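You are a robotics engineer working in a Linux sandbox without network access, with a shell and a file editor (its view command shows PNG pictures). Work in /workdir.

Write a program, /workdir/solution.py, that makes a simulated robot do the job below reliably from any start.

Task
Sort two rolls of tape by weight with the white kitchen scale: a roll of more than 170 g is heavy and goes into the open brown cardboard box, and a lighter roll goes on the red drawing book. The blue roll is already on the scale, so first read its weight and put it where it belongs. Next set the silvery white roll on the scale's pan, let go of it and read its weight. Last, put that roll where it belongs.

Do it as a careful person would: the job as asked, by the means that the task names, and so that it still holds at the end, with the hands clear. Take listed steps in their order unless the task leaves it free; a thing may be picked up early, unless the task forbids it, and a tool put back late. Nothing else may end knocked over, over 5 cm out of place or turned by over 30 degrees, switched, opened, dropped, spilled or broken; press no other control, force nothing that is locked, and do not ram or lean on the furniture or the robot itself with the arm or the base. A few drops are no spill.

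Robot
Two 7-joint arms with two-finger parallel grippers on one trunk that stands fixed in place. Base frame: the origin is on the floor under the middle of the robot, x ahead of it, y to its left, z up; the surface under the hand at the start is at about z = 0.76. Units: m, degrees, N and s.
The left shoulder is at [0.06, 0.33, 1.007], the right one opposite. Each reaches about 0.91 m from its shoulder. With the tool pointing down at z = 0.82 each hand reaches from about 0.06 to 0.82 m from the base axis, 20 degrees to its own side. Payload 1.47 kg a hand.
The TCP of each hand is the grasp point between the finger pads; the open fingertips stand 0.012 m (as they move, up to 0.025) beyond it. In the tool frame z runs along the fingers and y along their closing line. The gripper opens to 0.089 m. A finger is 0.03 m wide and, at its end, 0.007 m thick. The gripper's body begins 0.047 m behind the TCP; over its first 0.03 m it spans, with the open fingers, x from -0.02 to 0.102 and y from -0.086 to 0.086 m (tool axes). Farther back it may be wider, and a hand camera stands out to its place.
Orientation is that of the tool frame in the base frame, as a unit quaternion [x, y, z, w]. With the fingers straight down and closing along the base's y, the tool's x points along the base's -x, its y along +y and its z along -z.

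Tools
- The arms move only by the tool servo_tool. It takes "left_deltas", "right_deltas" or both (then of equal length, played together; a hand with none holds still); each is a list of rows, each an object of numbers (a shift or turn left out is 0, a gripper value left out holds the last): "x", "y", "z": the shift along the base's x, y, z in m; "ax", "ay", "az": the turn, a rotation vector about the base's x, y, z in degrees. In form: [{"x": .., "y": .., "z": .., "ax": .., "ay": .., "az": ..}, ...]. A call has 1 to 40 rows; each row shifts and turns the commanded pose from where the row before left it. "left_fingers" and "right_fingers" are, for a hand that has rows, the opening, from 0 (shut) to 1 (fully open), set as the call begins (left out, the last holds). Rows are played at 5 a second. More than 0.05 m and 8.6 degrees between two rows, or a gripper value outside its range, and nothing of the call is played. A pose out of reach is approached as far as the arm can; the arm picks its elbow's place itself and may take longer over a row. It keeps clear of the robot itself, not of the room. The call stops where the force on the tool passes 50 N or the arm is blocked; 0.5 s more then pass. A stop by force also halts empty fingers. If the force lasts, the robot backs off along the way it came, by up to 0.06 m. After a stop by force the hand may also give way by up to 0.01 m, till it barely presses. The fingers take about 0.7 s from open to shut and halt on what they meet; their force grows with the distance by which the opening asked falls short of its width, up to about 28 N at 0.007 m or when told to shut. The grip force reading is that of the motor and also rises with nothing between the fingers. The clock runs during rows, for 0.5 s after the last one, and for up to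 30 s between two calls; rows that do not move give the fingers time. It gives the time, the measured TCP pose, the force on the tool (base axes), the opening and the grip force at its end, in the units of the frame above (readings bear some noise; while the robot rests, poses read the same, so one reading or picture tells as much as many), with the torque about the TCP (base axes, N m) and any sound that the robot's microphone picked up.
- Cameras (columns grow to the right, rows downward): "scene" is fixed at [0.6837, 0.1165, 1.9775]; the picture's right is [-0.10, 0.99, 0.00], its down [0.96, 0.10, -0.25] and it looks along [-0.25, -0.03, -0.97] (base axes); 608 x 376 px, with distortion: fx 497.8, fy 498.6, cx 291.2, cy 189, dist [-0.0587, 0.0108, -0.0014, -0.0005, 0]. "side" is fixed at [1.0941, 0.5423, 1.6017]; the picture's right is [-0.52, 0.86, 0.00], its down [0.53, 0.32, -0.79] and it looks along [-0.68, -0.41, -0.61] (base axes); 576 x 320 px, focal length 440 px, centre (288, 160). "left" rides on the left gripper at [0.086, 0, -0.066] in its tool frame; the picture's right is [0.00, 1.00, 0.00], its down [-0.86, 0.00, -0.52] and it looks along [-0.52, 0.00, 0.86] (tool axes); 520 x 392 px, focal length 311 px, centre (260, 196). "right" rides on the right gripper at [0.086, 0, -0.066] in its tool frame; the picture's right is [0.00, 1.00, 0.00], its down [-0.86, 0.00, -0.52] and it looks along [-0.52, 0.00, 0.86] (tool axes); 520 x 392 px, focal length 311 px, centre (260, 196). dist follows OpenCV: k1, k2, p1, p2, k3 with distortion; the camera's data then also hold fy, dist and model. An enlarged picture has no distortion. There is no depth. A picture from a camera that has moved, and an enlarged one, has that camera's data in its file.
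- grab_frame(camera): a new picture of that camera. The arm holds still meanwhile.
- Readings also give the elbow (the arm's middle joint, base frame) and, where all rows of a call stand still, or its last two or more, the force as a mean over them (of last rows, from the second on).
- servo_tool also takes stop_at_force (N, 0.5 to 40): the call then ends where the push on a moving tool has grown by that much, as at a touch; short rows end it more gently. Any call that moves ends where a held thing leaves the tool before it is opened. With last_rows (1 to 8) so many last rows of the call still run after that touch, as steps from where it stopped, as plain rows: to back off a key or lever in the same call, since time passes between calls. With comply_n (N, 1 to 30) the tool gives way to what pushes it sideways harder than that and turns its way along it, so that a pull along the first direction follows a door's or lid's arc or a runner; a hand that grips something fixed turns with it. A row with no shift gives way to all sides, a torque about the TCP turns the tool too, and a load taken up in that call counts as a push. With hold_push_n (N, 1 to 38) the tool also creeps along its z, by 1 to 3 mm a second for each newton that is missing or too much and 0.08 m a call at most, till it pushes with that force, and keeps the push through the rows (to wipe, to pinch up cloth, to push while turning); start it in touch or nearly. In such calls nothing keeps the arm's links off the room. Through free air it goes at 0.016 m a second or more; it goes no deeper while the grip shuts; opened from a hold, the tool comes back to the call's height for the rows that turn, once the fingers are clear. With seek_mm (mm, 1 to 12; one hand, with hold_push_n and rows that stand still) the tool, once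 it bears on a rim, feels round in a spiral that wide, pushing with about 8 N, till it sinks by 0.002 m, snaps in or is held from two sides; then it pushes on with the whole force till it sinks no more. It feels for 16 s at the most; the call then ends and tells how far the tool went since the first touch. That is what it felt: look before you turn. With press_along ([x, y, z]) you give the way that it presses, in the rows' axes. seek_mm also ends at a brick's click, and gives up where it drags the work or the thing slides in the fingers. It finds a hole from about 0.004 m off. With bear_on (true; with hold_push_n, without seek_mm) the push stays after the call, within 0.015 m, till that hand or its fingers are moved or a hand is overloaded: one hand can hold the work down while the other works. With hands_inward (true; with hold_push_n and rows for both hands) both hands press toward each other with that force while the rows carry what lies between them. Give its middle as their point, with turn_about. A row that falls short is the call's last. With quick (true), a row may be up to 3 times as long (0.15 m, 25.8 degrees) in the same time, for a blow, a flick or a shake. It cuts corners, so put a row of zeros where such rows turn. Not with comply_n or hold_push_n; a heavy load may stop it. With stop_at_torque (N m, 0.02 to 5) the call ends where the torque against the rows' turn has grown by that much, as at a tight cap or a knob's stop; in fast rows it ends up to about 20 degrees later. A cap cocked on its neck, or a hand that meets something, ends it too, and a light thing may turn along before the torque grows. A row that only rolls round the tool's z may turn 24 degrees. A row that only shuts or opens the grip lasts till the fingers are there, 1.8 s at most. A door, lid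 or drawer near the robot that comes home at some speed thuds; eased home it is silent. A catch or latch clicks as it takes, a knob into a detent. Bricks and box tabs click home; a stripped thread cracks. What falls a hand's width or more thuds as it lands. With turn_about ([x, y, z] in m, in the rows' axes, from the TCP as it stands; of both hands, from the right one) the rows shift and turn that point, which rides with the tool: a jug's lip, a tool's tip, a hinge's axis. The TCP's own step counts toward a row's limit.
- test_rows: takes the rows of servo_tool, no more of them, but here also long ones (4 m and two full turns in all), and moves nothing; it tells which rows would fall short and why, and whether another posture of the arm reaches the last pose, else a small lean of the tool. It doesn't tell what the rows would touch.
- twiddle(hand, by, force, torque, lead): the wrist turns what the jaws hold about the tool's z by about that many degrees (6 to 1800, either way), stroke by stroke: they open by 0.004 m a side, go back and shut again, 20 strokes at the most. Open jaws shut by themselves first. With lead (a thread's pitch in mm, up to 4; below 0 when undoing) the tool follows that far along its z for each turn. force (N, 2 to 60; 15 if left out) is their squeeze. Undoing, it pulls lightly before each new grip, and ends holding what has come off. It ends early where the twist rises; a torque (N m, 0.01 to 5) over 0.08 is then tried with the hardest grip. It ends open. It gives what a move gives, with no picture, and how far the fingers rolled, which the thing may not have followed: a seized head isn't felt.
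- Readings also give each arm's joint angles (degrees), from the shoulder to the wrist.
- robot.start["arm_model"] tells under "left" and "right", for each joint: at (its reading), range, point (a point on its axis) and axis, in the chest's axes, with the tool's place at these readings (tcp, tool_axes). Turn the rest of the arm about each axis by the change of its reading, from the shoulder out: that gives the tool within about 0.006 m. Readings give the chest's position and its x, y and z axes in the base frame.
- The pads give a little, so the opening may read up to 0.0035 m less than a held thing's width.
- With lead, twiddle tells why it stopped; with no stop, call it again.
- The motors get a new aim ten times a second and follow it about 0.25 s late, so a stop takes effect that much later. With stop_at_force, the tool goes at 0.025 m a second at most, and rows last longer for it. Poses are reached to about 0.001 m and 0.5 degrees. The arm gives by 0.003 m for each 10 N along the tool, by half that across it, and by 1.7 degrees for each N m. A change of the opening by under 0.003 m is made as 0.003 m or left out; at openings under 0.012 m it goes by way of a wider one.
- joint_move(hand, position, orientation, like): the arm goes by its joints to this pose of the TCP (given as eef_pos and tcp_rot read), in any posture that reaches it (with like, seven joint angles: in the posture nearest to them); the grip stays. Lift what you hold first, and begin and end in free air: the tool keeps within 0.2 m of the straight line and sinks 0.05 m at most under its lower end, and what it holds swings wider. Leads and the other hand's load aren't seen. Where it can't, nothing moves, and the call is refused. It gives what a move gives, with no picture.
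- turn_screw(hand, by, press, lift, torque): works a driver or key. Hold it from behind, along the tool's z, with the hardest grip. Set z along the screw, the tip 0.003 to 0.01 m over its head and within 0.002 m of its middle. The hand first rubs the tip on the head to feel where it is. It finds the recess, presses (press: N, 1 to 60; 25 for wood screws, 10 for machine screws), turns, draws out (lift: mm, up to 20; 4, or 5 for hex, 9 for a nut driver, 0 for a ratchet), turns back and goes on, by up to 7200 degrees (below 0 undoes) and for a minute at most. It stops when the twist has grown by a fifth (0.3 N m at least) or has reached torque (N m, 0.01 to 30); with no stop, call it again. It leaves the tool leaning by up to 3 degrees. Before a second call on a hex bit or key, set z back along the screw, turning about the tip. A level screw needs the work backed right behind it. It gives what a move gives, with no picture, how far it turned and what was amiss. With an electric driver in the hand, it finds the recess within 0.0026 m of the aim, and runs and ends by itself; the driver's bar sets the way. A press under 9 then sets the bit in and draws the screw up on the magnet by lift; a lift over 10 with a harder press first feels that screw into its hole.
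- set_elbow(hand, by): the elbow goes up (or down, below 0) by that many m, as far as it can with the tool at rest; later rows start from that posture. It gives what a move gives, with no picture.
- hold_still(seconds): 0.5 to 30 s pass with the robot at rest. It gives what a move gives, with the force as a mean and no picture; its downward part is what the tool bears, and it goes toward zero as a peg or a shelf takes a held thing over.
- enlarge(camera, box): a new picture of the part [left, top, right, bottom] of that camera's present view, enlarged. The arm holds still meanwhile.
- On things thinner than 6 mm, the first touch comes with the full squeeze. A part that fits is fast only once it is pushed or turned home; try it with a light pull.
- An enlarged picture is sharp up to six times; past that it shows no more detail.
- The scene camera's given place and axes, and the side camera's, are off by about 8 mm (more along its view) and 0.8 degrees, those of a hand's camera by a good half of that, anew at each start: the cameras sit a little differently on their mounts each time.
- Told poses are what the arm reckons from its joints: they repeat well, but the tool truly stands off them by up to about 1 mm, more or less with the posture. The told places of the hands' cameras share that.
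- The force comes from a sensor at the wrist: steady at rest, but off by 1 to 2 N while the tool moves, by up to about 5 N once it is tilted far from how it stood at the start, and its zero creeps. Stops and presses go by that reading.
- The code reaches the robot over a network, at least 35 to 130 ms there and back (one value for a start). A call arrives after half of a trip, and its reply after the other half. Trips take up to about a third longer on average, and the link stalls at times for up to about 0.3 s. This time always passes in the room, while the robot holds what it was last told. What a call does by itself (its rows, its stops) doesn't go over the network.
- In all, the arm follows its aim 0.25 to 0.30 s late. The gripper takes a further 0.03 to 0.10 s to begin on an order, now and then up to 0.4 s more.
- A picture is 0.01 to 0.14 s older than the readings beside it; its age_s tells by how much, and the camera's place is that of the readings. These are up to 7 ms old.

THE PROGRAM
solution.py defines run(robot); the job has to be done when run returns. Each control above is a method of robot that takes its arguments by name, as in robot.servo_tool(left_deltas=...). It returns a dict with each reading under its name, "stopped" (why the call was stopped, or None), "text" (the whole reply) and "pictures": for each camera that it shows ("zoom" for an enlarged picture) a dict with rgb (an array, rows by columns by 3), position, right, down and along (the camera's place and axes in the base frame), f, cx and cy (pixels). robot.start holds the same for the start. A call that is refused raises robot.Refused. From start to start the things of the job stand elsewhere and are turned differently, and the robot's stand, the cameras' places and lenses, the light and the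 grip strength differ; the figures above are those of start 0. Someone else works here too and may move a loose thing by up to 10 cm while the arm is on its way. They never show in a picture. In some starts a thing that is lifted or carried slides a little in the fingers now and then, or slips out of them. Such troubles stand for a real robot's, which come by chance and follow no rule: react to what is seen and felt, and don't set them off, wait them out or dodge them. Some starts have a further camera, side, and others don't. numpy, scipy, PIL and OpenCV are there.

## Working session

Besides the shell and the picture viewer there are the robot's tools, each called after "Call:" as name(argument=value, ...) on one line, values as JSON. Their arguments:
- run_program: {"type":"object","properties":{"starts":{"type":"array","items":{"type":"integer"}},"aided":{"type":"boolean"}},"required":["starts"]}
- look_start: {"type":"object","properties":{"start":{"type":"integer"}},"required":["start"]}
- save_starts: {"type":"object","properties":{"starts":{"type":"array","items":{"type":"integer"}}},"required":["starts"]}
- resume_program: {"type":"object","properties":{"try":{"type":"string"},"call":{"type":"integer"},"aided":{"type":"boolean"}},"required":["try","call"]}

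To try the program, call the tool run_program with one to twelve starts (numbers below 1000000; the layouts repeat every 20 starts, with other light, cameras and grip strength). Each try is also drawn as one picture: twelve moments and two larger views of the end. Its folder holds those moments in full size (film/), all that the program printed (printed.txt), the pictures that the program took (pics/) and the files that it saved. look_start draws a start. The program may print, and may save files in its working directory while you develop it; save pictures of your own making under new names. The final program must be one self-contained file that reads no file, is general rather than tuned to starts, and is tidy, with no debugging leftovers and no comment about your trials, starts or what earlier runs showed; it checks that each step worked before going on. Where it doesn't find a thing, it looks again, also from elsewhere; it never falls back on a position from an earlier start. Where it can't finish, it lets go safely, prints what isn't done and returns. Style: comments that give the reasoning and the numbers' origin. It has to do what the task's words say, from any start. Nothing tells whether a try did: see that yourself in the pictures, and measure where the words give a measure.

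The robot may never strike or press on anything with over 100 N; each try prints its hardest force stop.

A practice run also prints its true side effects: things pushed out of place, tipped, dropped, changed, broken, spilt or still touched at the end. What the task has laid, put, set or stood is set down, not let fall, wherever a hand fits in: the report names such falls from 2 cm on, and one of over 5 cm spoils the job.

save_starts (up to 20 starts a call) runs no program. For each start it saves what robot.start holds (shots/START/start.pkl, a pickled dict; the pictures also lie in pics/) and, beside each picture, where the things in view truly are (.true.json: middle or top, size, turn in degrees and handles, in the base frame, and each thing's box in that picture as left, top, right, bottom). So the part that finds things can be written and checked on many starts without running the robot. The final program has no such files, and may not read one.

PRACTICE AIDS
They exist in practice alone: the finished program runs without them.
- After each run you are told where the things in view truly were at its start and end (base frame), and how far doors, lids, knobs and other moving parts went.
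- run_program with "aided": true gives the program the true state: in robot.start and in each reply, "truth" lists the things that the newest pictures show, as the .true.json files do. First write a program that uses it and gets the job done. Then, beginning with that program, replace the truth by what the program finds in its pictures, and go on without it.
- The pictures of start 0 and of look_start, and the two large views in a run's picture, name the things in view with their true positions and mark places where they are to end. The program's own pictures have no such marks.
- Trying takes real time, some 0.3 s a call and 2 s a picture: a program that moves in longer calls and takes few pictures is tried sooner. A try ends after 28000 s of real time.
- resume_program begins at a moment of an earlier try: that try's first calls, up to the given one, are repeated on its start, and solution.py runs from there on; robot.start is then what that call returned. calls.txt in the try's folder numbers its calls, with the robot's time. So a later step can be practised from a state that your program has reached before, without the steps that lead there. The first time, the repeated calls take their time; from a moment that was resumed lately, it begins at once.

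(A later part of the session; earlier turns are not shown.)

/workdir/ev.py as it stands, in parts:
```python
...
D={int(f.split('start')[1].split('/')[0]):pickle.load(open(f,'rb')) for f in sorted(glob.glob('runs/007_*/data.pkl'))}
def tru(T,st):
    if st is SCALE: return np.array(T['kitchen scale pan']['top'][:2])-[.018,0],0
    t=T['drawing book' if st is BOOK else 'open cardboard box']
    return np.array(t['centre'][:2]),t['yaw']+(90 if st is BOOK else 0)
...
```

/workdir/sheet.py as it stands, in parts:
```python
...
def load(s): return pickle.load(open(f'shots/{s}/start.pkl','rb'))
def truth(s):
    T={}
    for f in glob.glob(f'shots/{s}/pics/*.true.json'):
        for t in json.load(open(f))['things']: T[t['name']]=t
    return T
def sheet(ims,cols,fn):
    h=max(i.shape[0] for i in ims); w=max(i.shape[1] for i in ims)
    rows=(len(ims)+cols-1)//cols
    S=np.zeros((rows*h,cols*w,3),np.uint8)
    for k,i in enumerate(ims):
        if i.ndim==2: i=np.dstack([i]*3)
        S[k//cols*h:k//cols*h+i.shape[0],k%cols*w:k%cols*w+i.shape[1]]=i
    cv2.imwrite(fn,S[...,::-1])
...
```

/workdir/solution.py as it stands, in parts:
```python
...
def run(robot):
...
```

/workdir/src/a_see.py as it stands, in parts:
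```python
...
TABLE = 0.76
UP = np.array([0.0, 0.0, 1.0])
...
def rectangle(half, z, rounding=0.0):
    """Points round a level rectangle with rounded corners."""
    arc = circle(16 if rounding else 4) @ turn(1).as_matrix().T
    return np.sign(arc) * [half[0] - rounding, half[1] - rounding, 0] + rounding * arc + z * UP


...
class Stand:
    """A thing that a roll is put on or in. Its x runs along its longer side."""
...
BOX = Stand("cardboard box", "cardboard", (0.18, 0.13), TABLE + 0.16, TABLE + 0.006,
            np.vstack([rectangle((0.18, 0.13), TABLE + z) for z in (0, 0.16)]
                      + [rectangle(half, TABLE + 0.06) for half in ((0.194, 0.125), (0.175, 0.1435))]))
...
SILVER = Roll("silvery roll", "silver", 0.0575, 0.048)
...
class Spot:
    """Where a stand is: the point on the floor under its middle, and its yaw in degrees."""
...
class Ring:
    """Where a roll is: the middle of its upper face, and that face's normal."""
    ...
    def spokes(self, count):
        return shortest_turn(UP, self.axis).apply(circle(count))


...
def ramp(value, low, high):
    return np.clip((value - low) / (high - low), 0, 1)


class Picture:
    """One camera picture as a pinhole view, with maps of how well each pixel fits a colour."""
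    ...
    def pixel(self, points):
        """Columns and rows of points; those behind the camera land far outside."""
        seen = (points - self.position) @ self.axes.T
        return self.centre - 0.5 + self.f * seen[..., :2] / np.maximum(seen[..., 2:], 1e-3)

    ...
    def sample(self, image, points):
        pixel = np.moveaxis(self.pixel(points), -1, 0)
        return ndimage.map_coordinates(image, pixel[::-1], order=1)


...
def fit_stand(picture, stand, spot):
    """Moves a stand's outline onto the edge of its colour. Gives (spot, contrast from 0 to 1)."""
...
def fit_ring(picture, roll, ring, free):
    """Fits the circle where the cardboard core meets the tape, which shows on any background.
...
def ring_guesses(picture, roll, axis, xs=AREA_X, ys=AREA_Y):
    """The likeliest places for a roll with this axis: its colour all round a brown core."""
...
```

View /workdir/pics/run.png

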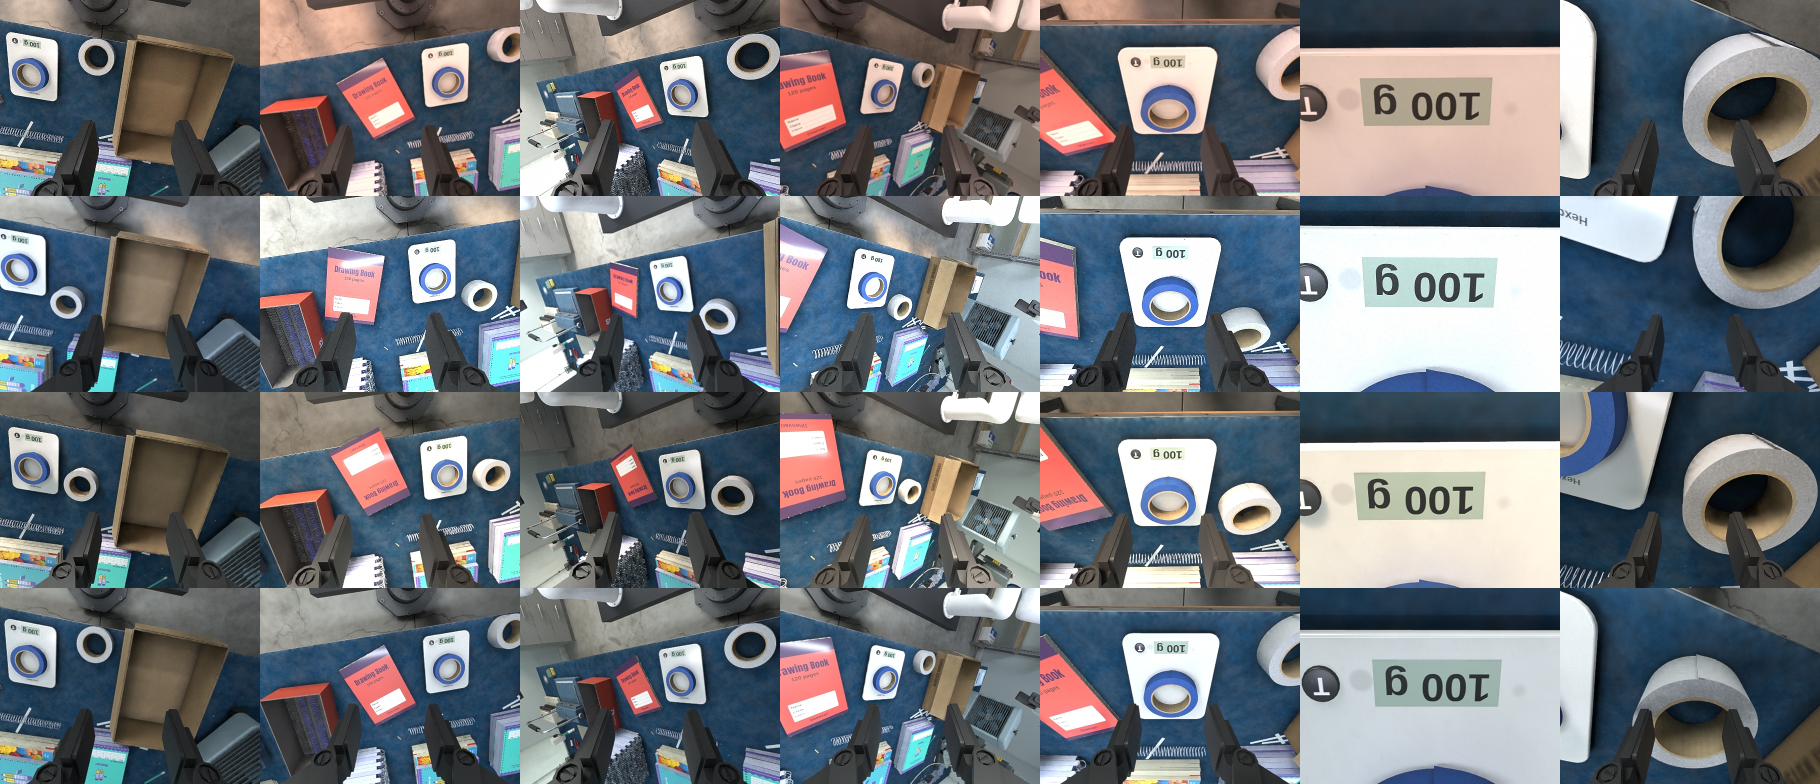

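```bash
cd /workdir; cat > t1.py <<'E'
from ev import *
ims=[]
for s in (59,34):
    d=D[s]; P=Picture(d['survey_l'][0]); t=d['survey_l'][1]['duct tape']; c=np.array([*t['centre'][:2],.808])
    print([(round(a,2),g.at*1000) for a,g in ring_guesses(P,SILVER,UP)],c*1000)
    u,v=P.pixel(c).astype(int); sl=np.s_[max(0,v-50):v+50,max(0,u-50):u+50]
    for m in (P.rgb/255,P.maps['silver'],P.maps['cardboard'],ramp(P.maps['yellowness'],-.02,.2)): ims.append(cv2.resize((m[sl]*255).astype(np.uint8),None,fx=3,fy=3,interpolation=0))
sheet(ims,4,'pics/run.png')
# box size from overhead + scene + side pictures
import a_see
def mk(a,b,fz): return Stand("b","cardboard",(a,b),.92,.766,np.vstack([rectangle((a,b),TABLE+z) for z in (0,.16)]+[rectangle(h,TABLE+fz) for h in ((.194,b-.004),(a-.004,.1435))]))
Ps=[(Picture(d[n][0]),tru(d[n][1],BOX)) for s,d in D.items() for n in ('survey_l','watch_r') if s not in (34,59,48,29)]
for s in range(0,20,2):
    for c in ('scene','side'): Ps.append((Picture(load(s)['pictures'][c]),tru(truth(s),BOX)))
for a in (.17,.175,.18):
  for b in (.12,.125,.13):
    print(a,b,[round(np.mean([fit_stand(P,mk(a,b,fz),Spot(np.array([*c,0]),y))[1] for P,(c,y) in Ps]),3) for fz in (.04,.06)])
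E
python3 t1.py
```

```text
[(np.float32(0.6), array([560., 340., 818.])), (np.float32(0.59), array([395., 430., 818.])), (np.float32(0.58), array([560., 400., 818.]))] [495. 108. 808.]
[(np.float32(0.57), array([570., 110., 818.])), (np.float32(0.51), array([325., 390., 818.])), (np.float32(0.51), array([565., 395., 818.]))] [576.  96. 808.]
0.17 0.12 [np.float64(0.597), np.float64(0.611)]
0.17 0.125 [np.float64(0.601), np.float64(0.626)]
0.17 0.13 [np.float64(0.567), np.float64(0.575)]
0.175 0.12 [np.float64(0.614), np.float64(0.631)]
0.175 0.125 [np.float64(0.619), np.float64(0.641)]
0.175 0.13 [np.float64(0.583), np.float64(0.592)]
0.18 0.12 [np.float64(0.583), np.float64(0.594)]
0.18 0.125 [np.float64(0.589), np.float64(0.604)]
0.18 0.13 [np.float64(0.549), np.float64(0.549)]
```

View /workdir/pics/run.png

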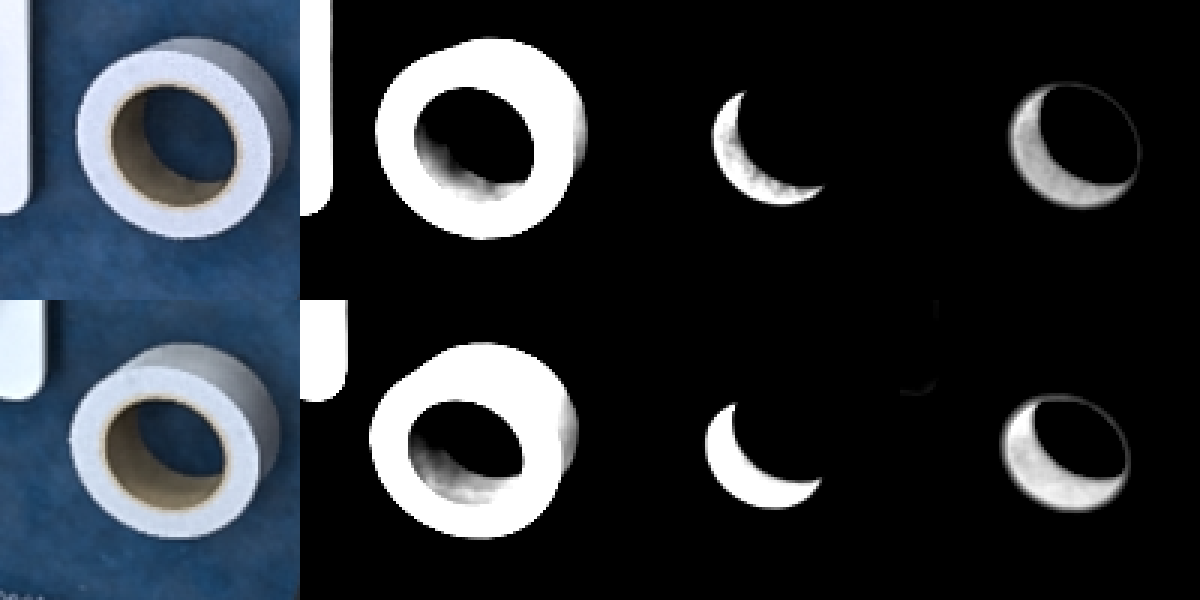

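```bash
cd /workdir; ls; cat src/a_see.py; cat lib0.py
```

```text
boxfit.py
col.py
ev.py
lib0.py
pics
rs.py
runs
sheet.py
shots
solution.py
src
start0
t1.py
import itertools
from dataclasses import dataclass

import cv2
import numpy as np
from scipy import ndimage
from scipy.optimize import least_squares
from scipy.spatial.transform import Rotation

HEAVY_G = 170
TABLE = 0.76
UP = np.array([0.0, 0.0, 1.0])
# The part of the room that is searched: the table, as far as the hands reach.
AREA_X, AREA_Y = (0.15, 0.85), (-0.75, 0.75)


# ---------------------------------------------------------------- the things

def turn(yaw):
    return Rotation.from_euler("z", yaw, degrees=True)


def circle(count):
    angle = np.linspace(0, 2 * np.pi, count, endpoint=False)
    return np.stack([np.cos(angle), np.sin(angle), 0 * angle], 1)


def rectangle(half, z, rounding=0.0):
    """Points round a level rectangle with rounded corners."""
    arc = circle(16 if rounding else 4) @ turn(1).as_matrix().T
    return np.sign(arc) * [half[0] - rounding, half[1] - rounding, 0] + rounding * arc + z * UP


@dataclass(frozen=True, eq=False)
class Stand:
    """A thing that a roll is put on or in. Its x runs along its longer side."""
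    name: str
    colour: str
    half: tuple        # half length and half width of its top
    top: float
    floor: float       # the height at which a roll rests on it
    hull: np.ndarray   # points whose convex hull is its outline in any picture


@dataclass(frozen=True)
class Roll:
    name: str
    colour: str
    radius: float
    height: float


# Sizes are those of the things themselves, as measured.
SCALE = Stand("scale", "white", (0.110, 0.085), TABLE + 0.018, TABLE + 0.018,
              np.vstack([rectangle((0.110, 0.085), TABLE + z, 0.018) for z in (0.004, 0.018)]))
BOOK = Stand("drawing book", "cover", (0.1375, 0.095), TABLE + 0.011, TABLE + 0.011,
             rectangle((0.1375, 0.095), TABLE + 0.011))
BOX = Stand("cardboard box", "cardboard", (0.18, 0.13), TABLE + 0.16, TABLE + 0.006,
            np.vstack([rectangle((0.18, 0.13), TABLE + z) for z in (0, 0.16)]
                      + [rectangle(half, TABLE + 0.06) for half in ((0.194, 0.125), (0.175, 0.1435))]))
BLUE = Roll("blue roll", "blue", 0.056, 0.025)
SILVER = Roll("silvery roll", "silver", 0.0575, 0.048)
BORE, CORE = 0.038, 0.041          # inner and outer radius of either roll's cardboard core


@dataclass
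class Spot:
    """Where a stand is: the point on the floor under its middle, and its yaw in degrees."""
    at: np.ndarray
    yaw: float

    def world(self, points):
        return self.at + turn(self.yaw).apply(points)

    def local(self, points):
        return turn(-self.yaw).apply(points - self.at)


@dataclass
class Ring:
    """Where a roll is: the middle of its upper face, and that face's normal."""
    at: np.ndarray
    axis: np.ndarray

    @property
    def tilt(self):
        return angle_between(self.axis, UP)

    def spokes(self, count):
        return shortest_turn(UP, self.axis).apply(circle(count))


def unit(vector):
    return vector / np.linalg.norm(vector)


def angle_between(a, b):
    return np.degrees(np.arccos(np.clip(a @ b, -1, 1)))


def shortest_turn(a, b):
    return Rotation.from_quat([*np.cross(a, b), 1 + a @ b])


# ---------------------------------------------------------------- seeing

def ramp(value, low, high):
    return np.clip((value - low) / (high - low), 0, 1)


class Picture:
    """One camera picture as a pinhole view, with maps of how well each pixel fits a colour."""

    def __init__(self, data):
        self.position = np.asarray(data["position"], float)
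        self.axes = np.array([data["right"], data["down"], data["along"]], float)
        self.f = data["f"]
        self.centre = np.array([data["cx"], data["cy"]])
        rgb = np.ascontiguousarray(data["rgb"])
        if data.get("dist") is not None:
            lens = np.array([[self.f, 0, data["cx"]], [0, data["fy"], data["cy"]], [0, 0, 1]])
            rgb = cv2.undistort(rgb, lens, np.asarray(data["dist"], float))
        self.rgb = rgb.astype(np.float32)

        # Ratios of the channels hardly change with shade; the 8 keeps grain in the dark quiet.
        # Typical (red, blue) values: table (-0.5, 0.3), blue tape (-0.3, 0.5), white (0, 0),
        # cardboard (0.15, -0.25), the cover's red (0.7, 0) and its purple bands (0.2, 0.35).
        # The limits lie between them, with room for a colour cast of about 0.12.
        smooth = cv2.GaussianBlur(self.rgb, (0, 0), 0.7) + 8
        red, blue = (np.log(smooth[..., k] / smooth[..., 1]) for k in (0, 2))
        light = smooth.mean(2)
        grey = ramp(np.abs(red - blue), 0.36, 0.24) * ramp(np.abs(red + blue), 0.4, 0.25)
        self.maps = {
            "white": grey * ramp(light, 100, 145),
            "silver": grey * ramp(light, 60, 100),
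            "blue": ramp(blue - red, 0.25, 0.45) * ramp(red + blue, -0.2, 0.0),
            "cover": ramp(red + blue, 0.22, 0.42) * ramp(red, -0.05, 0.08),
            "cardboard": ramp(-blue, 0.04, 0.14) * ramp(red - blue, 0.1, 0.22) * ramp(red, 0.7, 0.5),
            "yellowness": -blue,
        }

    def pixel(self, points):
        """Columns and rows of points; those behind the camera land far outside."""
        seen = (points - self.position) @ self.axes.T
        return self.centre - 0.5 + self.f * seen[..., :2] / np.maximum(seen[..., 2:], 1e-3)

    def shows(self, points):
        pixel = self.pixel(points)
        return np.all((pixel >= 0) & (pixel <= np.array(self.rgb.shape[1::-1]) - 1), -1)

    def sample(self, image, points):
        pixel = np.moveaxis(self.pixel(points), -1, 0)
        return ndimage.map_coordinates(image, pixel[::-1], order=1)


def grid(xs, ys, step, z):
    x, y = np.meshgrid(np.arange(*xs, step), np.arange(*ys, step), indexing="ij")
    return np.stack([x, y, np.full_like(x, z)], -1)


def peaks(score, count, apart):
    """Indices of the highest local maxima of a map."""
    found = np.argwhere((score == ndimage.maximum_filter(score, apart)) & (score > 0))
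    return sorted(map(tuple, found), key=lambda index: -score[index])[:count]


def sharpened(image, blur):
    """An image less its blur. Summed inside an outline, only steps along the outline count."""
    return image - cv2.GaussianBlur(image, (0, 0), blur)


def fit_stand(picture, stand, spot):
    """Moves a stand's outline onto the edge of its colour. Gives (spot, contrast from 0 to 1)."""
    def outline(pose):
        points = Spot(np.array([*pose[:2], 0]), pose[2]).world(stand.hull)
        return cv2.convexHull(np.clip(picture.pixel(points), -4000, 4000).astype(np.float32))

    def inside(pose, image):
        mask = np.zeros(image.shape, np.uint8)
        cv2.fillConvexPoly(mask, np.round(outline(pose) * 16).astype(np.int32), 1, shift=4)
        return cv2.mean(image, mask)[0] * cv2.countNonZero(mask)

    pose = np.array([*spot.at[:2], spot.yaw])
    moves = np.vstack([np.zeros(3), np.eye(3), -np.eye(3)]) * [1, 1, 300]  # 3 degrees to the cm
    for blur, step in ((14, 0.008), (7, 0.004), (4, 0.002), (4, 0.001)):
        edges = sharpened(picture.maps[stand.colour], blur)
        for _ in range(15):
            best = np.argmax([inside(pose + step * move, edges) for move in moves])
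            pose += step * moves[best]
            if best == 0:
                break
    # A full step gives blur / sqrt(2 pi) for each pixel of outline. Outline beyond the
    # picture's border gives nothing, so a thing that is half out of view scores low.
    full = cv2.arcLength(outline(pose), True) * blur / np.sqrt(2 * np.pi)
    return Spot(np.array([*pose[:2], 0]), pose[2]), inside(pose, edges) / full


def find_stand(picture, stand):
    """Tries the stand's top everywhere and at all yaws. Gives (spot, contrast) of the best fit."""
    step = 0.006
    points = grid(AREA_X, AREA_Y, step, stand.top)
    edges = picture.sample(sharpened(picture.maps[stand.colour], 14), points)
    reach = step * np.ceil(np.hypot(*stand.half) / step)
    patch = grid(*[(-reach, reach + step / 2)] * 2, step, 0)
    yaws = np.arange(-90, 90, 10)
    shapes = [np.all(np.abs(patch @ turn(yaw).as_matrix())[..., :2] < stand.half, -1) for yaw in yaws]
    scores = np.array([cv2.filter2D(edges, -1, shape.astype(np.float32), borderType=cv2.BORDER_CONSTANT)
                       for shape in shapes])
    fits = [fit_stand(picture, stand, Spot(points[at] * [1, 1, 0], yaws[scores.argmax(0)[at]]))
            for at in peaks(scores.max(0), 3, 15)]
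    return max(fits, key=lambda fit: fit[1], default=(None, 0))


def fit_ring(picture, roll, ring, free):
    """Fits the circle where the cardboard core meets the tape, which shows on any background.

    If free, height and tilt are fitted too, from the circle's size and shape in the picture.
    Gives (ring, the share of the circle that was found with the roll's colour round it).
    """
    # Yellowness falls from the core (0.25) to silver (0) or blue (-0.5) tape. Clipping it at
    # the tape's level hides the further fall from silver tape to the blue table.
    low, high = (-0.4, 0.15) if roll is BLUE else (-0.02, 0.2)
    core = ramp(picture.maps["yellowness"], low, high)
    pixel_size = np.linalg.norm(ring.at - picture.position) / picture.f
    slack = max(0.0008, pixel_size)
    first, across = ring, ring.spokes(4)[:2]

    def posed(change):
        if not free:
            return Ring(first.at + change @ across, first.axis)
        return Ring(first.at + change[:3], unit(first.axis + change[3:] @ across / CORE))

    def misses(change, rays):
        trial = posed(change)
        depth = (trial.at - picture.position) @ trial.axis / (rays @ trial.axis)
        return np.linalg.norm(picture.position + rays * depth[:, None] - trial.at, axis=1) - CORE

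    change = np.zeros(5 if free else 2)
    for window in (0.011, 0.007, 0.004, 0.003):
        spokes = ring.spokes(72)
        radii = CORE + np.arange(-window - 3 * slack, window + 3 * slack, slack / 4)
        points = ring.at + spokes[:, None] * radii[:, None]
        profile = picture.sample(core, points)
        # Steps are taken over three times the slack, about the width of a blurred edge.
        fall = ndimage.gaussian_filter1d(profile[:, :-12] - profile[:, 12:], 2, axis=1)
        good = (fall.max(1) > 0.2) & picture.shows(points).all(1)
        if good.sum() < 18:
            return ring, 0.0
        rays = points[good, fall.argmax(1)[good] + 6] - picture.position
        # The weak pull to the first guess only settles what a part of a circle leaves open.
        change = least_squares(lambda c: np.r_[misses(c, rays), 0.03 * c], change,
                               loss="cauchy", f_scale=slack, x_scale=0.001).x
        ring = posed(change)
    tape = picture.sample(picture.maps[roll.colour], ring.at + spokes[good] * (CORE + roll.radius) / 2)
    return ring, np.sum((np.abs(misses(change, rays)) < 1.5 * slack) & (tape > 0.4)) / len(spokes)


def ring_guesses(picture, roll, axis, xs=AREA_X, ys=AREA_Y):
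    """The likeliest places for a roll with this axis: its colour all round a brown core."""
    lean = np.hypot(*axis[:2])
    points = grid(xs, ys, 0.005, TABLE + 0.01 + roll.height * axis[2] + roll.radius * lean)
    spokes = Ring(UP, axis).spokes(16)
    core = cv2.dilate(picture.maps["cardboard"], np.ones((3, 3), np.uint8))

    def share(image, radius):
        return picture.sample(image, points[..., None, :] + radius * spokes).mean(-1)

    score = share(picture.maps[roll.colour], (CORE + roll.radius) / 2) ** 2 * share(core, BORE - 0.002)
    return [(score[at], Ring(points[at], axis)) for at in peaks(score, 3, 9)]
import numpy as np, pickle
from scipy.spatial.transform import Rotation as R
np.set_printoptions(precision=4,suppress=True)
DOWN=R.from_quat([0,1,0,0])
class B:
    def __init__(s,robot):
        s.r=robot; s.last=robot.start; s.T={}; s.up(robot.start); s.n=0; s.pics=[]
    def up(s,d):
        s.last={**s.last,**d}
        t=d.get('truth')
        if t:
            for x in (t['things'] if isinstance(t,dict) else t): s.T[x['name']]=x
        return d
    def pos(s,h): return np.array(s.last[h+'_eef_pos'])
    def rot(s,h): return R.from_quat(s.last[h+'_tcp_rot'])
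    def go(s,h,p,yaw=0,pitch=0,step=.04,f=None,**kw):
        q=R.from_euler('z',yaw,degrees=True)*R.from_euler('y',pitch,degrees=True)*DOWN
        d=np.array(p)-s.pos(h); w=np.degrees((q*s.rot(h).inv()).as_rotvec())
        n=int(min(40,max(1,np.ceil(np.linalg.norm(d)/step),np.ceil(np.linalg.norm(w)/7))))
        rows=[dict(zip(('x','y','z','ax','ay','az'),map(float,np.r_[d,w]/n)))]*n
        if f is not None: kw[h+'_fingers']=f
        r=s.up(s.r.servo_tool(**{h+'_deltas':rows},**kw)); s.show(h,r,p); return r
    def grip(s,h,f,n=1):
        r=s.up(s.r.servo_tool(**{h+'_deltas':[{'x':0}]*n,h+'_fingers':f})); s.show(h,r,'grip'); return r
    def show(s,h,r,p):
        print(r['t'],h,p if isinstance(p,str) else np.array(p),'->',r[h+'_eef_pos'],'F',r[h+'_ft_force'],'T',r[h+'_ft_torque'],'op',r[h+'_opening'],r[h+'_grasp_force'],'el',r[h+'_elbow'],r[h+'_joint angles'],r['stopped'],list(r.get('pictures',{})))
    def pic(s,c,tag=''):
        r=s.up(s.r.grab_frame(camera=c)); return r['pictures'][c]
def proj(p,X):
    d=np.asarray(X)-p['position']; z=d@p['along']
    return np.stack([p['cx']+p['f']*(d@p['right'])/z,p['cy']+p['f']*(d@p['down'])/z],-1)
```

```bash
cd /workdir; cat ev.py; cat sheet.py; cat rs.py; cat solution.py; ls runs
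```

```text
import sys,time; sys.path.insert(0,'src')
from sheet import *
from a_see import *
np.set_printoptions(precision=1,suppress=True)
D={int(f.split('start')[1].split('/')[0]):pickle.load(open(f,'rb')) for f in sorted(glob.glob('runs/007_*/data.pkl'))}
def tru(T,st):
    if st is SCALE: return np.array(T['kitchen scale pan']['top'][:2])-[.018,0],0
    t=T['drawing book' if st is BOOK else 'open cardboard box']
    return np.array(t['centre'][:2]),t['yaw']+(90 if st is BOOK else 0)
if __name__=='__main__':
  for n,st in (('survey_l',BOX),('watch_r',BOX),('survey_r',BOOK),('watch_l',BOOK),('survey_r',SCALE),('watch_l',SCALE),('watch_r',SCALE),('disp',SCALE),('survey_l',BOOK),('survey_r',BOX)):
    o=[];t0=time.time()
    for s,d in D.items():
        P=Picture(d[n][0]); sp,q=find_stand(P,st); c,y=tru(d[n][1],st)
        o.append('(%.0f %.0f %.0f|%.2f)'%(*(sp.at[:2]-c)*1000,(sp.yaw-y+90)%180-90,q))
    print(n,st.name,'%.1fs'%((time.time()-t0)/12),*o)
  for n,ro in (('survey_r',BLUE),('survey_l',SILVER),('disp',BLUE),('hover',SILVER),('close',SILVER)):
   for free in (0,1):
    o=[];t0=time.time()
    for s,d in D.items():
        P=Picture(d[n][0]); t=d[n][1]['masking tape' if ro is BLUE else 'duct tape']; c=np.array([*t['centre'][:2],t['foot_top_z'][1]])
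        G=ring_guesses(P,ro,UP); F=[fit_ring(P,ro,Ring(g.at+(g.at-P.position)*(c[2]-g.at[2])/(g.at-P.position)[2],UP),free) for _,g in G]
        k=np.argmax([f[1] for f in F]); r,q=F[k]
        o.append('(%.0f %.0f %.0f t%.0f|%.2f %.2f)'%(*(r.at-c)*1000,r.tilt,q,G[k][0]))
    print(n,ro.name,free,'%.1fs'%((time.time()-t0)/12),*o)
  sheet([cv2.resize(D[s][n][0]['rgb'],None,fx=.5,fy=.5,interpolation=cv2.INTER_AREA) for s in (28,34,40,48) for n in ('survey_l','survey_r','watch_l','watch_r','disp','zoom','close')],7,'pics/run.png')
import pickle, json, sys, numpy as np, cv2, glob, os
def load(s): return pickle.load(open(f'shots/{s}/start.pkl','rb'))
def truth(s):
    T={}
    for f in glob.glob(f'shots/{s}/pics/*.true.json'):
        for t in json.load(open(f))['things']: T[t['name']]=t
    return T
def sheet(ims,cols,fn):
    h=max(i.shape[0] for i in ims); w=max(i.shape[1] for i in ims)
    rows=(len(ims)+cols-1)//cols
    S=np.zeros((rows*h,cols*w,3),np.uint8)
    for k,i in enumerate(ims):
        if i.ndim==2: i=np.dstack([i]*3)
        S[k//cols*h:k//cols*h+i.shape[0],k%cols*w:k%cols*w+i.shape[1]]=i
    cv2.imwrite(fn,S[...,::-1])
if __name__=='__main__':
    for s in range(20):
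        d=load(s);T=truth(s)
        print(s,list(d['pictures']),d['left_eef_pos'],d['right_eef_pos'],d['pictures']['scene']['position'],d['pictures']['scene']['f'],d['pictures']['scene']['rgb'].shape)
        for n,t in sorted(T.items()): print('    ',n,t.get('centre',t.get('top')),t.get('size',t),t.get('yaw'),t.get('foot_top_z'))
    for a in (0,1):
        ims=[]
        for s in range(a*10,a*10+10):
            i=load(s)['pictures']['scene']['rgb'].copy(); cv2.putText(i,str(s),(5,25),0,1,(255,255,0),2); ims.append(i)
        sheet(ims,3,f'pics/scene{a}.png')
import sys,glob,cv2,os
from sheet import sheet
d=sys.argv[1]; sc=float(sys.argv[2]) if len(sys.argv)>2 else .7
sel=sys.argv[3].split(',') if len(sys.argv)>3 else None
ims=[]
for f in sorted(glob.glob(d+'/pics/*.png')):
    n=os.path.basename(f)[:-4]
    if sel is None and n.startswith('000'): continue
    if sel and not any(s in n for s in sel): continue
    i=cv2.imread(f)[...,::-1].copy(); k=sc*520/i.shape[1]; i=cv2.resize(i,None,fx=k,fy=k,interpolation=cv2.INTER_AREA); cv2.putText(i,n,(3,15),0,.5,(255,255,0),1); ims.append(i)
sheet(ims,max(1,min(len(ims),int(1850//(520*sc)))),'pics/run.png')
import numpy as np, pickle
from scipy.spatial.transform import Rotation as R
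np.set_printoptions(precision=4,suppress=True)
DOWN=R.from_quat([0,1,0,0])
class B:
    def __init__(s,robot):
        s.r=robot; s.last=robot.start; s.T={}; s.up(robot.start); s.n=0; s.pics=[]
    def up(s,d):
        s.last={**s.last,**d}
        t=d.get('truth')
        if t:
            for x in (t['things'] if isinstance(t,dict) else t): s.T[x['name']]=x
        return d
    def pos(s,h): return np.array(s.last[h+'_eef_pos'])
    def rot(s,h): return R.from_quat(s.last[h+'_tcp_rot'])
    def go(s,h,p,yaw=0,pitch=0,step=.04,f=None,**kw):
        q=R.from_euler('z',yaw,degrees=True)*R.from_euler('y',pitch,degrees=True)*DOWN
        d=np.array(p)-s.pos(h); w=np.degrees((q*s.rot(h).inv()).as_rotvec())
        n=int(min(40,max(1,np.ceil(np.linalg.norm(d)/step),np.ceil(np.linalg.norm(w)/7))))
        rows=[dict(zip(('x','y','z','ax','ay','az'),map(float,np.r_[d,w]/n)))]*n
        if f is not None: kw[h+'_fingers']=f
        r=s.up(s.r.servo_tool(**{h+'_deltas':rows},**kw)); s.show(h,r,p); return r
    def grip(s,h,f,n=1):
        r=s.up(s.r.servo_tool(**{h+'_deltas':[{'x':0}]*n,h+'_fingers':f})); s.show(h,r,'grip'); return r
    def show(s,h,r,p):
        print(r['t'],h,p if isinstance(p,str) else np.array(p),'->',r[h+'_eef_pos'],'F',r[h+'_ft_force'],'T',r[h+'_ft_torque'],'op',r[h+'_opening'],r[h+'_grasp_force'],'el',r[h+'_elbow'],r[h+'_joint angles'],r['stopped'],list(r.get('pictures',{})))
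    def pic(s,c,tag=''):
        r=s.up(s.r.grab_frame(camera=c)); return r['pictures'][c]
def proj(p,X):
    d=np.asarray(X)-p['position']; z=d@p['along']
    return np.stack([p['cx']+p['f']*(d@p['right'])/z,p['cy']+p['f']*(d@p['down'])/z],-1)
CAM=np.array([.086,0,-.066]); AX=np.array([[0,1,0],[-.856,0,-.5175],[-.5175,0,.856]])
def view(cam,target,yaw=0):
    cam=np.array(cam); a=np.array(target)-cam; a/=np.linalg.norm(a)
    r=R.from_euler('z',yaw,degrees=True).apply([0,1,0]); r-=a*(r@a); r/=np.linalg.norm(r)
    q=R.from_matrix(np.array([r,np.cross(a,r),a]).T@AX)
    return cam-q.apply(CAM),q
def mv(b,**g):
    D={h:np.r_[p-b.pos(h),np.degrees((q*b.rot(h).inv()).as_rotvec())] for h,(p,q) in g.items()}
    n=int(max(max(np.ceil(np.linalg.norm(d[:3])/.04),np.ceil(np.linalg.norm(d[3:])/7),1) for d in D.values()))
    kw={h+'_deltas':[dict(zip(('x','y','z','ax','ay','az'),map(float,d/n)))]*n for h,d in D.items()}
    kw.update({h+'_fingers':.6 for h in D})
    r=b.up(b.r.servo_tool(**kw))
    for h,(p,q) in g.items(): print(r['t'],h,p,'err',np.round(np.linalg.norm(b.pos(h)-p),3),np.round(np.degrees((q*b.rot(h).inv()).magnitude()),1),r[h+'_elbow'],r[h+'_joint angles'],r['stopped'])
def run(robot):
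    b=B(robot); T=b.T; b.show=lambda *a:None
    pan=np.array(T['kitchen scale pan']['top']); sil=np.array(T['duct tape']['centre'])
    out={}
    def pic(h,n): out[n]=(b.pic(h),dict(b.T))
    mv(b,left=view([.31,.30,1.33],[.51,.33,.76],10),right=view([.31,-.27,1.33],[.51,-.25,.76],-10))
    pic('left','survey_l'); pic('right','survey_r')
    mv(b,left=view([.33,.25,1.30],[.50,-.2,.77],0),right=view([.33,-.42,1.28],[.50,.12,.8],0))
    pic('left','watch_l'); pic('right','watch_r')
    mv(b,right=view(pan+[-.22,0,.25],pan+[-.02,0,0]))
    pic('right','disp')
    c=proj(out['disp'][0],pan+[-.104,.0,0])
    out['zoom']=(robot.enlarge(camera='right',box=[int(c[0]-70),int(c[1]-52),int(c[0]+70),int(c[1]+53)])['pictures']['zoom'],dict(b.T))
    mv(b,right=view([.33,-.42,1.28],[.50,.12,.8],0))
    q=R.from_euler('z',20,degrees=True)*DOWN
    g=sil-q.apply([0,.048,0]); g[2]=.93
    mv(b,left=(g,q)); pic('left','hover')
    g[2]=.845
    mv(b,left=(g,q)); pic('left','close')
    pickle.dump(out,open('data.pkl','wb'))
002_start0
003_start0
004_start4
007_start20
007_start23
007_start26
007_start28
007_start29
007_start34
007_start39
007_start40
007_start48
007_start53
007_start57
007_start59
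```

```bash
cd /workdir; python - <<'E'
import re
s=open('src/a_see.py').read()
s=s.replace('''BOX = Stand("cardboard box", "cardboard", (0.18, 0.13), TABLE + 0.16, TABLE + 0.006,
            np.vstack([rectangle((0.18, 0.13), TABLE + z) for z in (0, 0.16)]
                      + [rectangle(half, TABLE + 0.06) for half in ((0.194, 0.125), (0.175, 0.1435))]))''','''BOX = Stand("cardboard box", "cardboard", (0.175, 0.125), TABLE + 0.16, TABLE + 0.006,
            np.vstack([rectangle((0.175, 0.125), TABLE + z) for z in (0, 0.16)]
                      + [rectangle(half, TABLE + 0.06) for half in ((0.194, 0.121), (0.171, 0.1435))]))''')
open('src/a_see.py','w').write(s)
E
cat > t2.py <<'E'
from ev import *
for s,d in D.items():
    P=Picture(d['survey_l'][0]); t=d['survey_l'][1]['duct tape']; c=np.array([*t['centre'][:2],t['foot_top_z'][1]])
    sm=cv2.GaussianBlur(P.rgb,(0,0),.7)+8
    red,blue=(np.log(sm[...,k]/sm[...,1]) for k in (0,2))
    G=ring_guesses(P,SILVER,UP)
    r,q=fit_ring(P,SILVER,Ring(c,UP),0)
    sp=r.spokes(36)
    f=lambda im,rad:np.round(np.percentile(P.sample(im,r.at+sp*rad),[10,50,90]),2)
    np.set_printoptions(precision=2)
    print(s,'q%.2f'%q,'tape r',f(red,.049),'b',f(blue,.049),'core b',f(blue,.0395),'r',f(red,.0395),[(round(g[0],2),int(np.linalg.norm(g[1].at[:2]-c[:2])*1000)) for g in G])
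sheet([D[s]['survey_l'][0]['rgb'] for s in (59,34,28)]+[(Picture(D[s]['survey_l'][0]).maps['silver']*255).astype('u1') for s in (59,34,28)],3,'pics/run.png')
E
python t2.py
```

```text
20 q1.00 tape r [-0.05 -0.05 -0.05] b [0.03 0.03 0.03] core b [-0.12 -0.08 -0.04] r [0.   0.02 0.04] [(np.float32(0.65), 12), (np.float32(0.37), 234), (np.float32(0.32), 262)]
23 q1.00 tape r [-0.04 -0.04 -0.04] b [0.07 0.07 0.08] core b [-0.11 -0.06 -0.02] r [0.02 0.04 0.07] [(np.float32(0.63), 7), (np.float32(0.26), 257), (np.float32(0.17), 431)]
26 q1.00 tape r [-0.07 -0.07 -0.06] b [0.03 0.07 0.07] core b [-0.1  -0.04  0.  ] r [-0.02  0.01  0.03] [(np.float32(0.55), 3), (np.float32(0.53), 433), (np.float32(0.2), 416)]
28 q1.00 tape r [0.01 0.01 0.02] b [-0.    0.    0.01] core b [-0.18 -0.15 -0.11] r [0.08 0.09 0.11] [(np.float32(1.0), 8), (np.float32(0.28), 496), (np.float32(0.27), 189)]
29 q1.00 tape r [-0.07 -0.07 -0.06] b [0.05 0.06 0.06] core b [-0.12 -0.08 -0.04] r [0.   0.02 0.03] [(np.float32(0.62), 2), (np.float32(0.28), 304), (np.float32(0.26), 333)]
34 q0.58 tape r [-0.06 -0.06 -0.05] b [0.07 0.08 0.08] core b [-0.13 -0.02  0.06] r [-0.04  0.    0.06] [(np.float32(0.57), 15), (np.float32(0.51), 386), (np.float32(0.51), 299)]
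39 q0.97 tape r [-0.05 -0.05 -0.05] b [0.06 0.07 0.07] core b [-0.12 -0.07 -0.02] r [0.   0.03 0.05] [(np.float32(0.61), 2), (np.float32(0.35), 325), (np.float32(0.26), 436)]
40 q1.00 tape r [-0.01 -0.    0.  ] b [-0.01 -0.    0.01] core b [-0.16 -0.13 -0.09] r [0.05 0.07 0.09] [(np.float32(0.97), 5), (np.float32(0.3), 393), (np.float32(0.26), 425)]
48 q1.00 tape r [-0.05 -0.04 -0.04] b [0.04 0.05 0.05] core b [-0.12 -0.09 -0.05] r [0.02 0.03 0.05] [(np.float32(0.64), 4), (np.float32(0.22), 342), (np.float32(0.22), 214)]
53 q1.00 tape r [0.04 0.04 0.05] b [-0.03 -0.02 -0.  ] core b [-0.19 -0.16 -0.11] r [0.1  0.13 0.15] [(np.float32(0.97), 7), (np.float32(0.24), 446), (np.float32(0.22), 464)]
57 q1.00 tape r [-0.04 -0.03 -0.03] b [0.03 0.04 0.04] core b [-0.13 -0.1  -0.05] r [0.02 0.04 0.06] [(np.float32(0.68), 5), (np.float32(0.24), 434), (np.float32(0.21), 295)]
59 q0.42 tape r [-0.04 -0.04 -0.04] b [0.09 0.1  0.1 ] core b [-0.12  0.03  0.09] r [-0.04  0.    0.08] [(np.float32(0.6), 240), (np.float32(0.59), 337), (np.float32(0.58), 299)]
```

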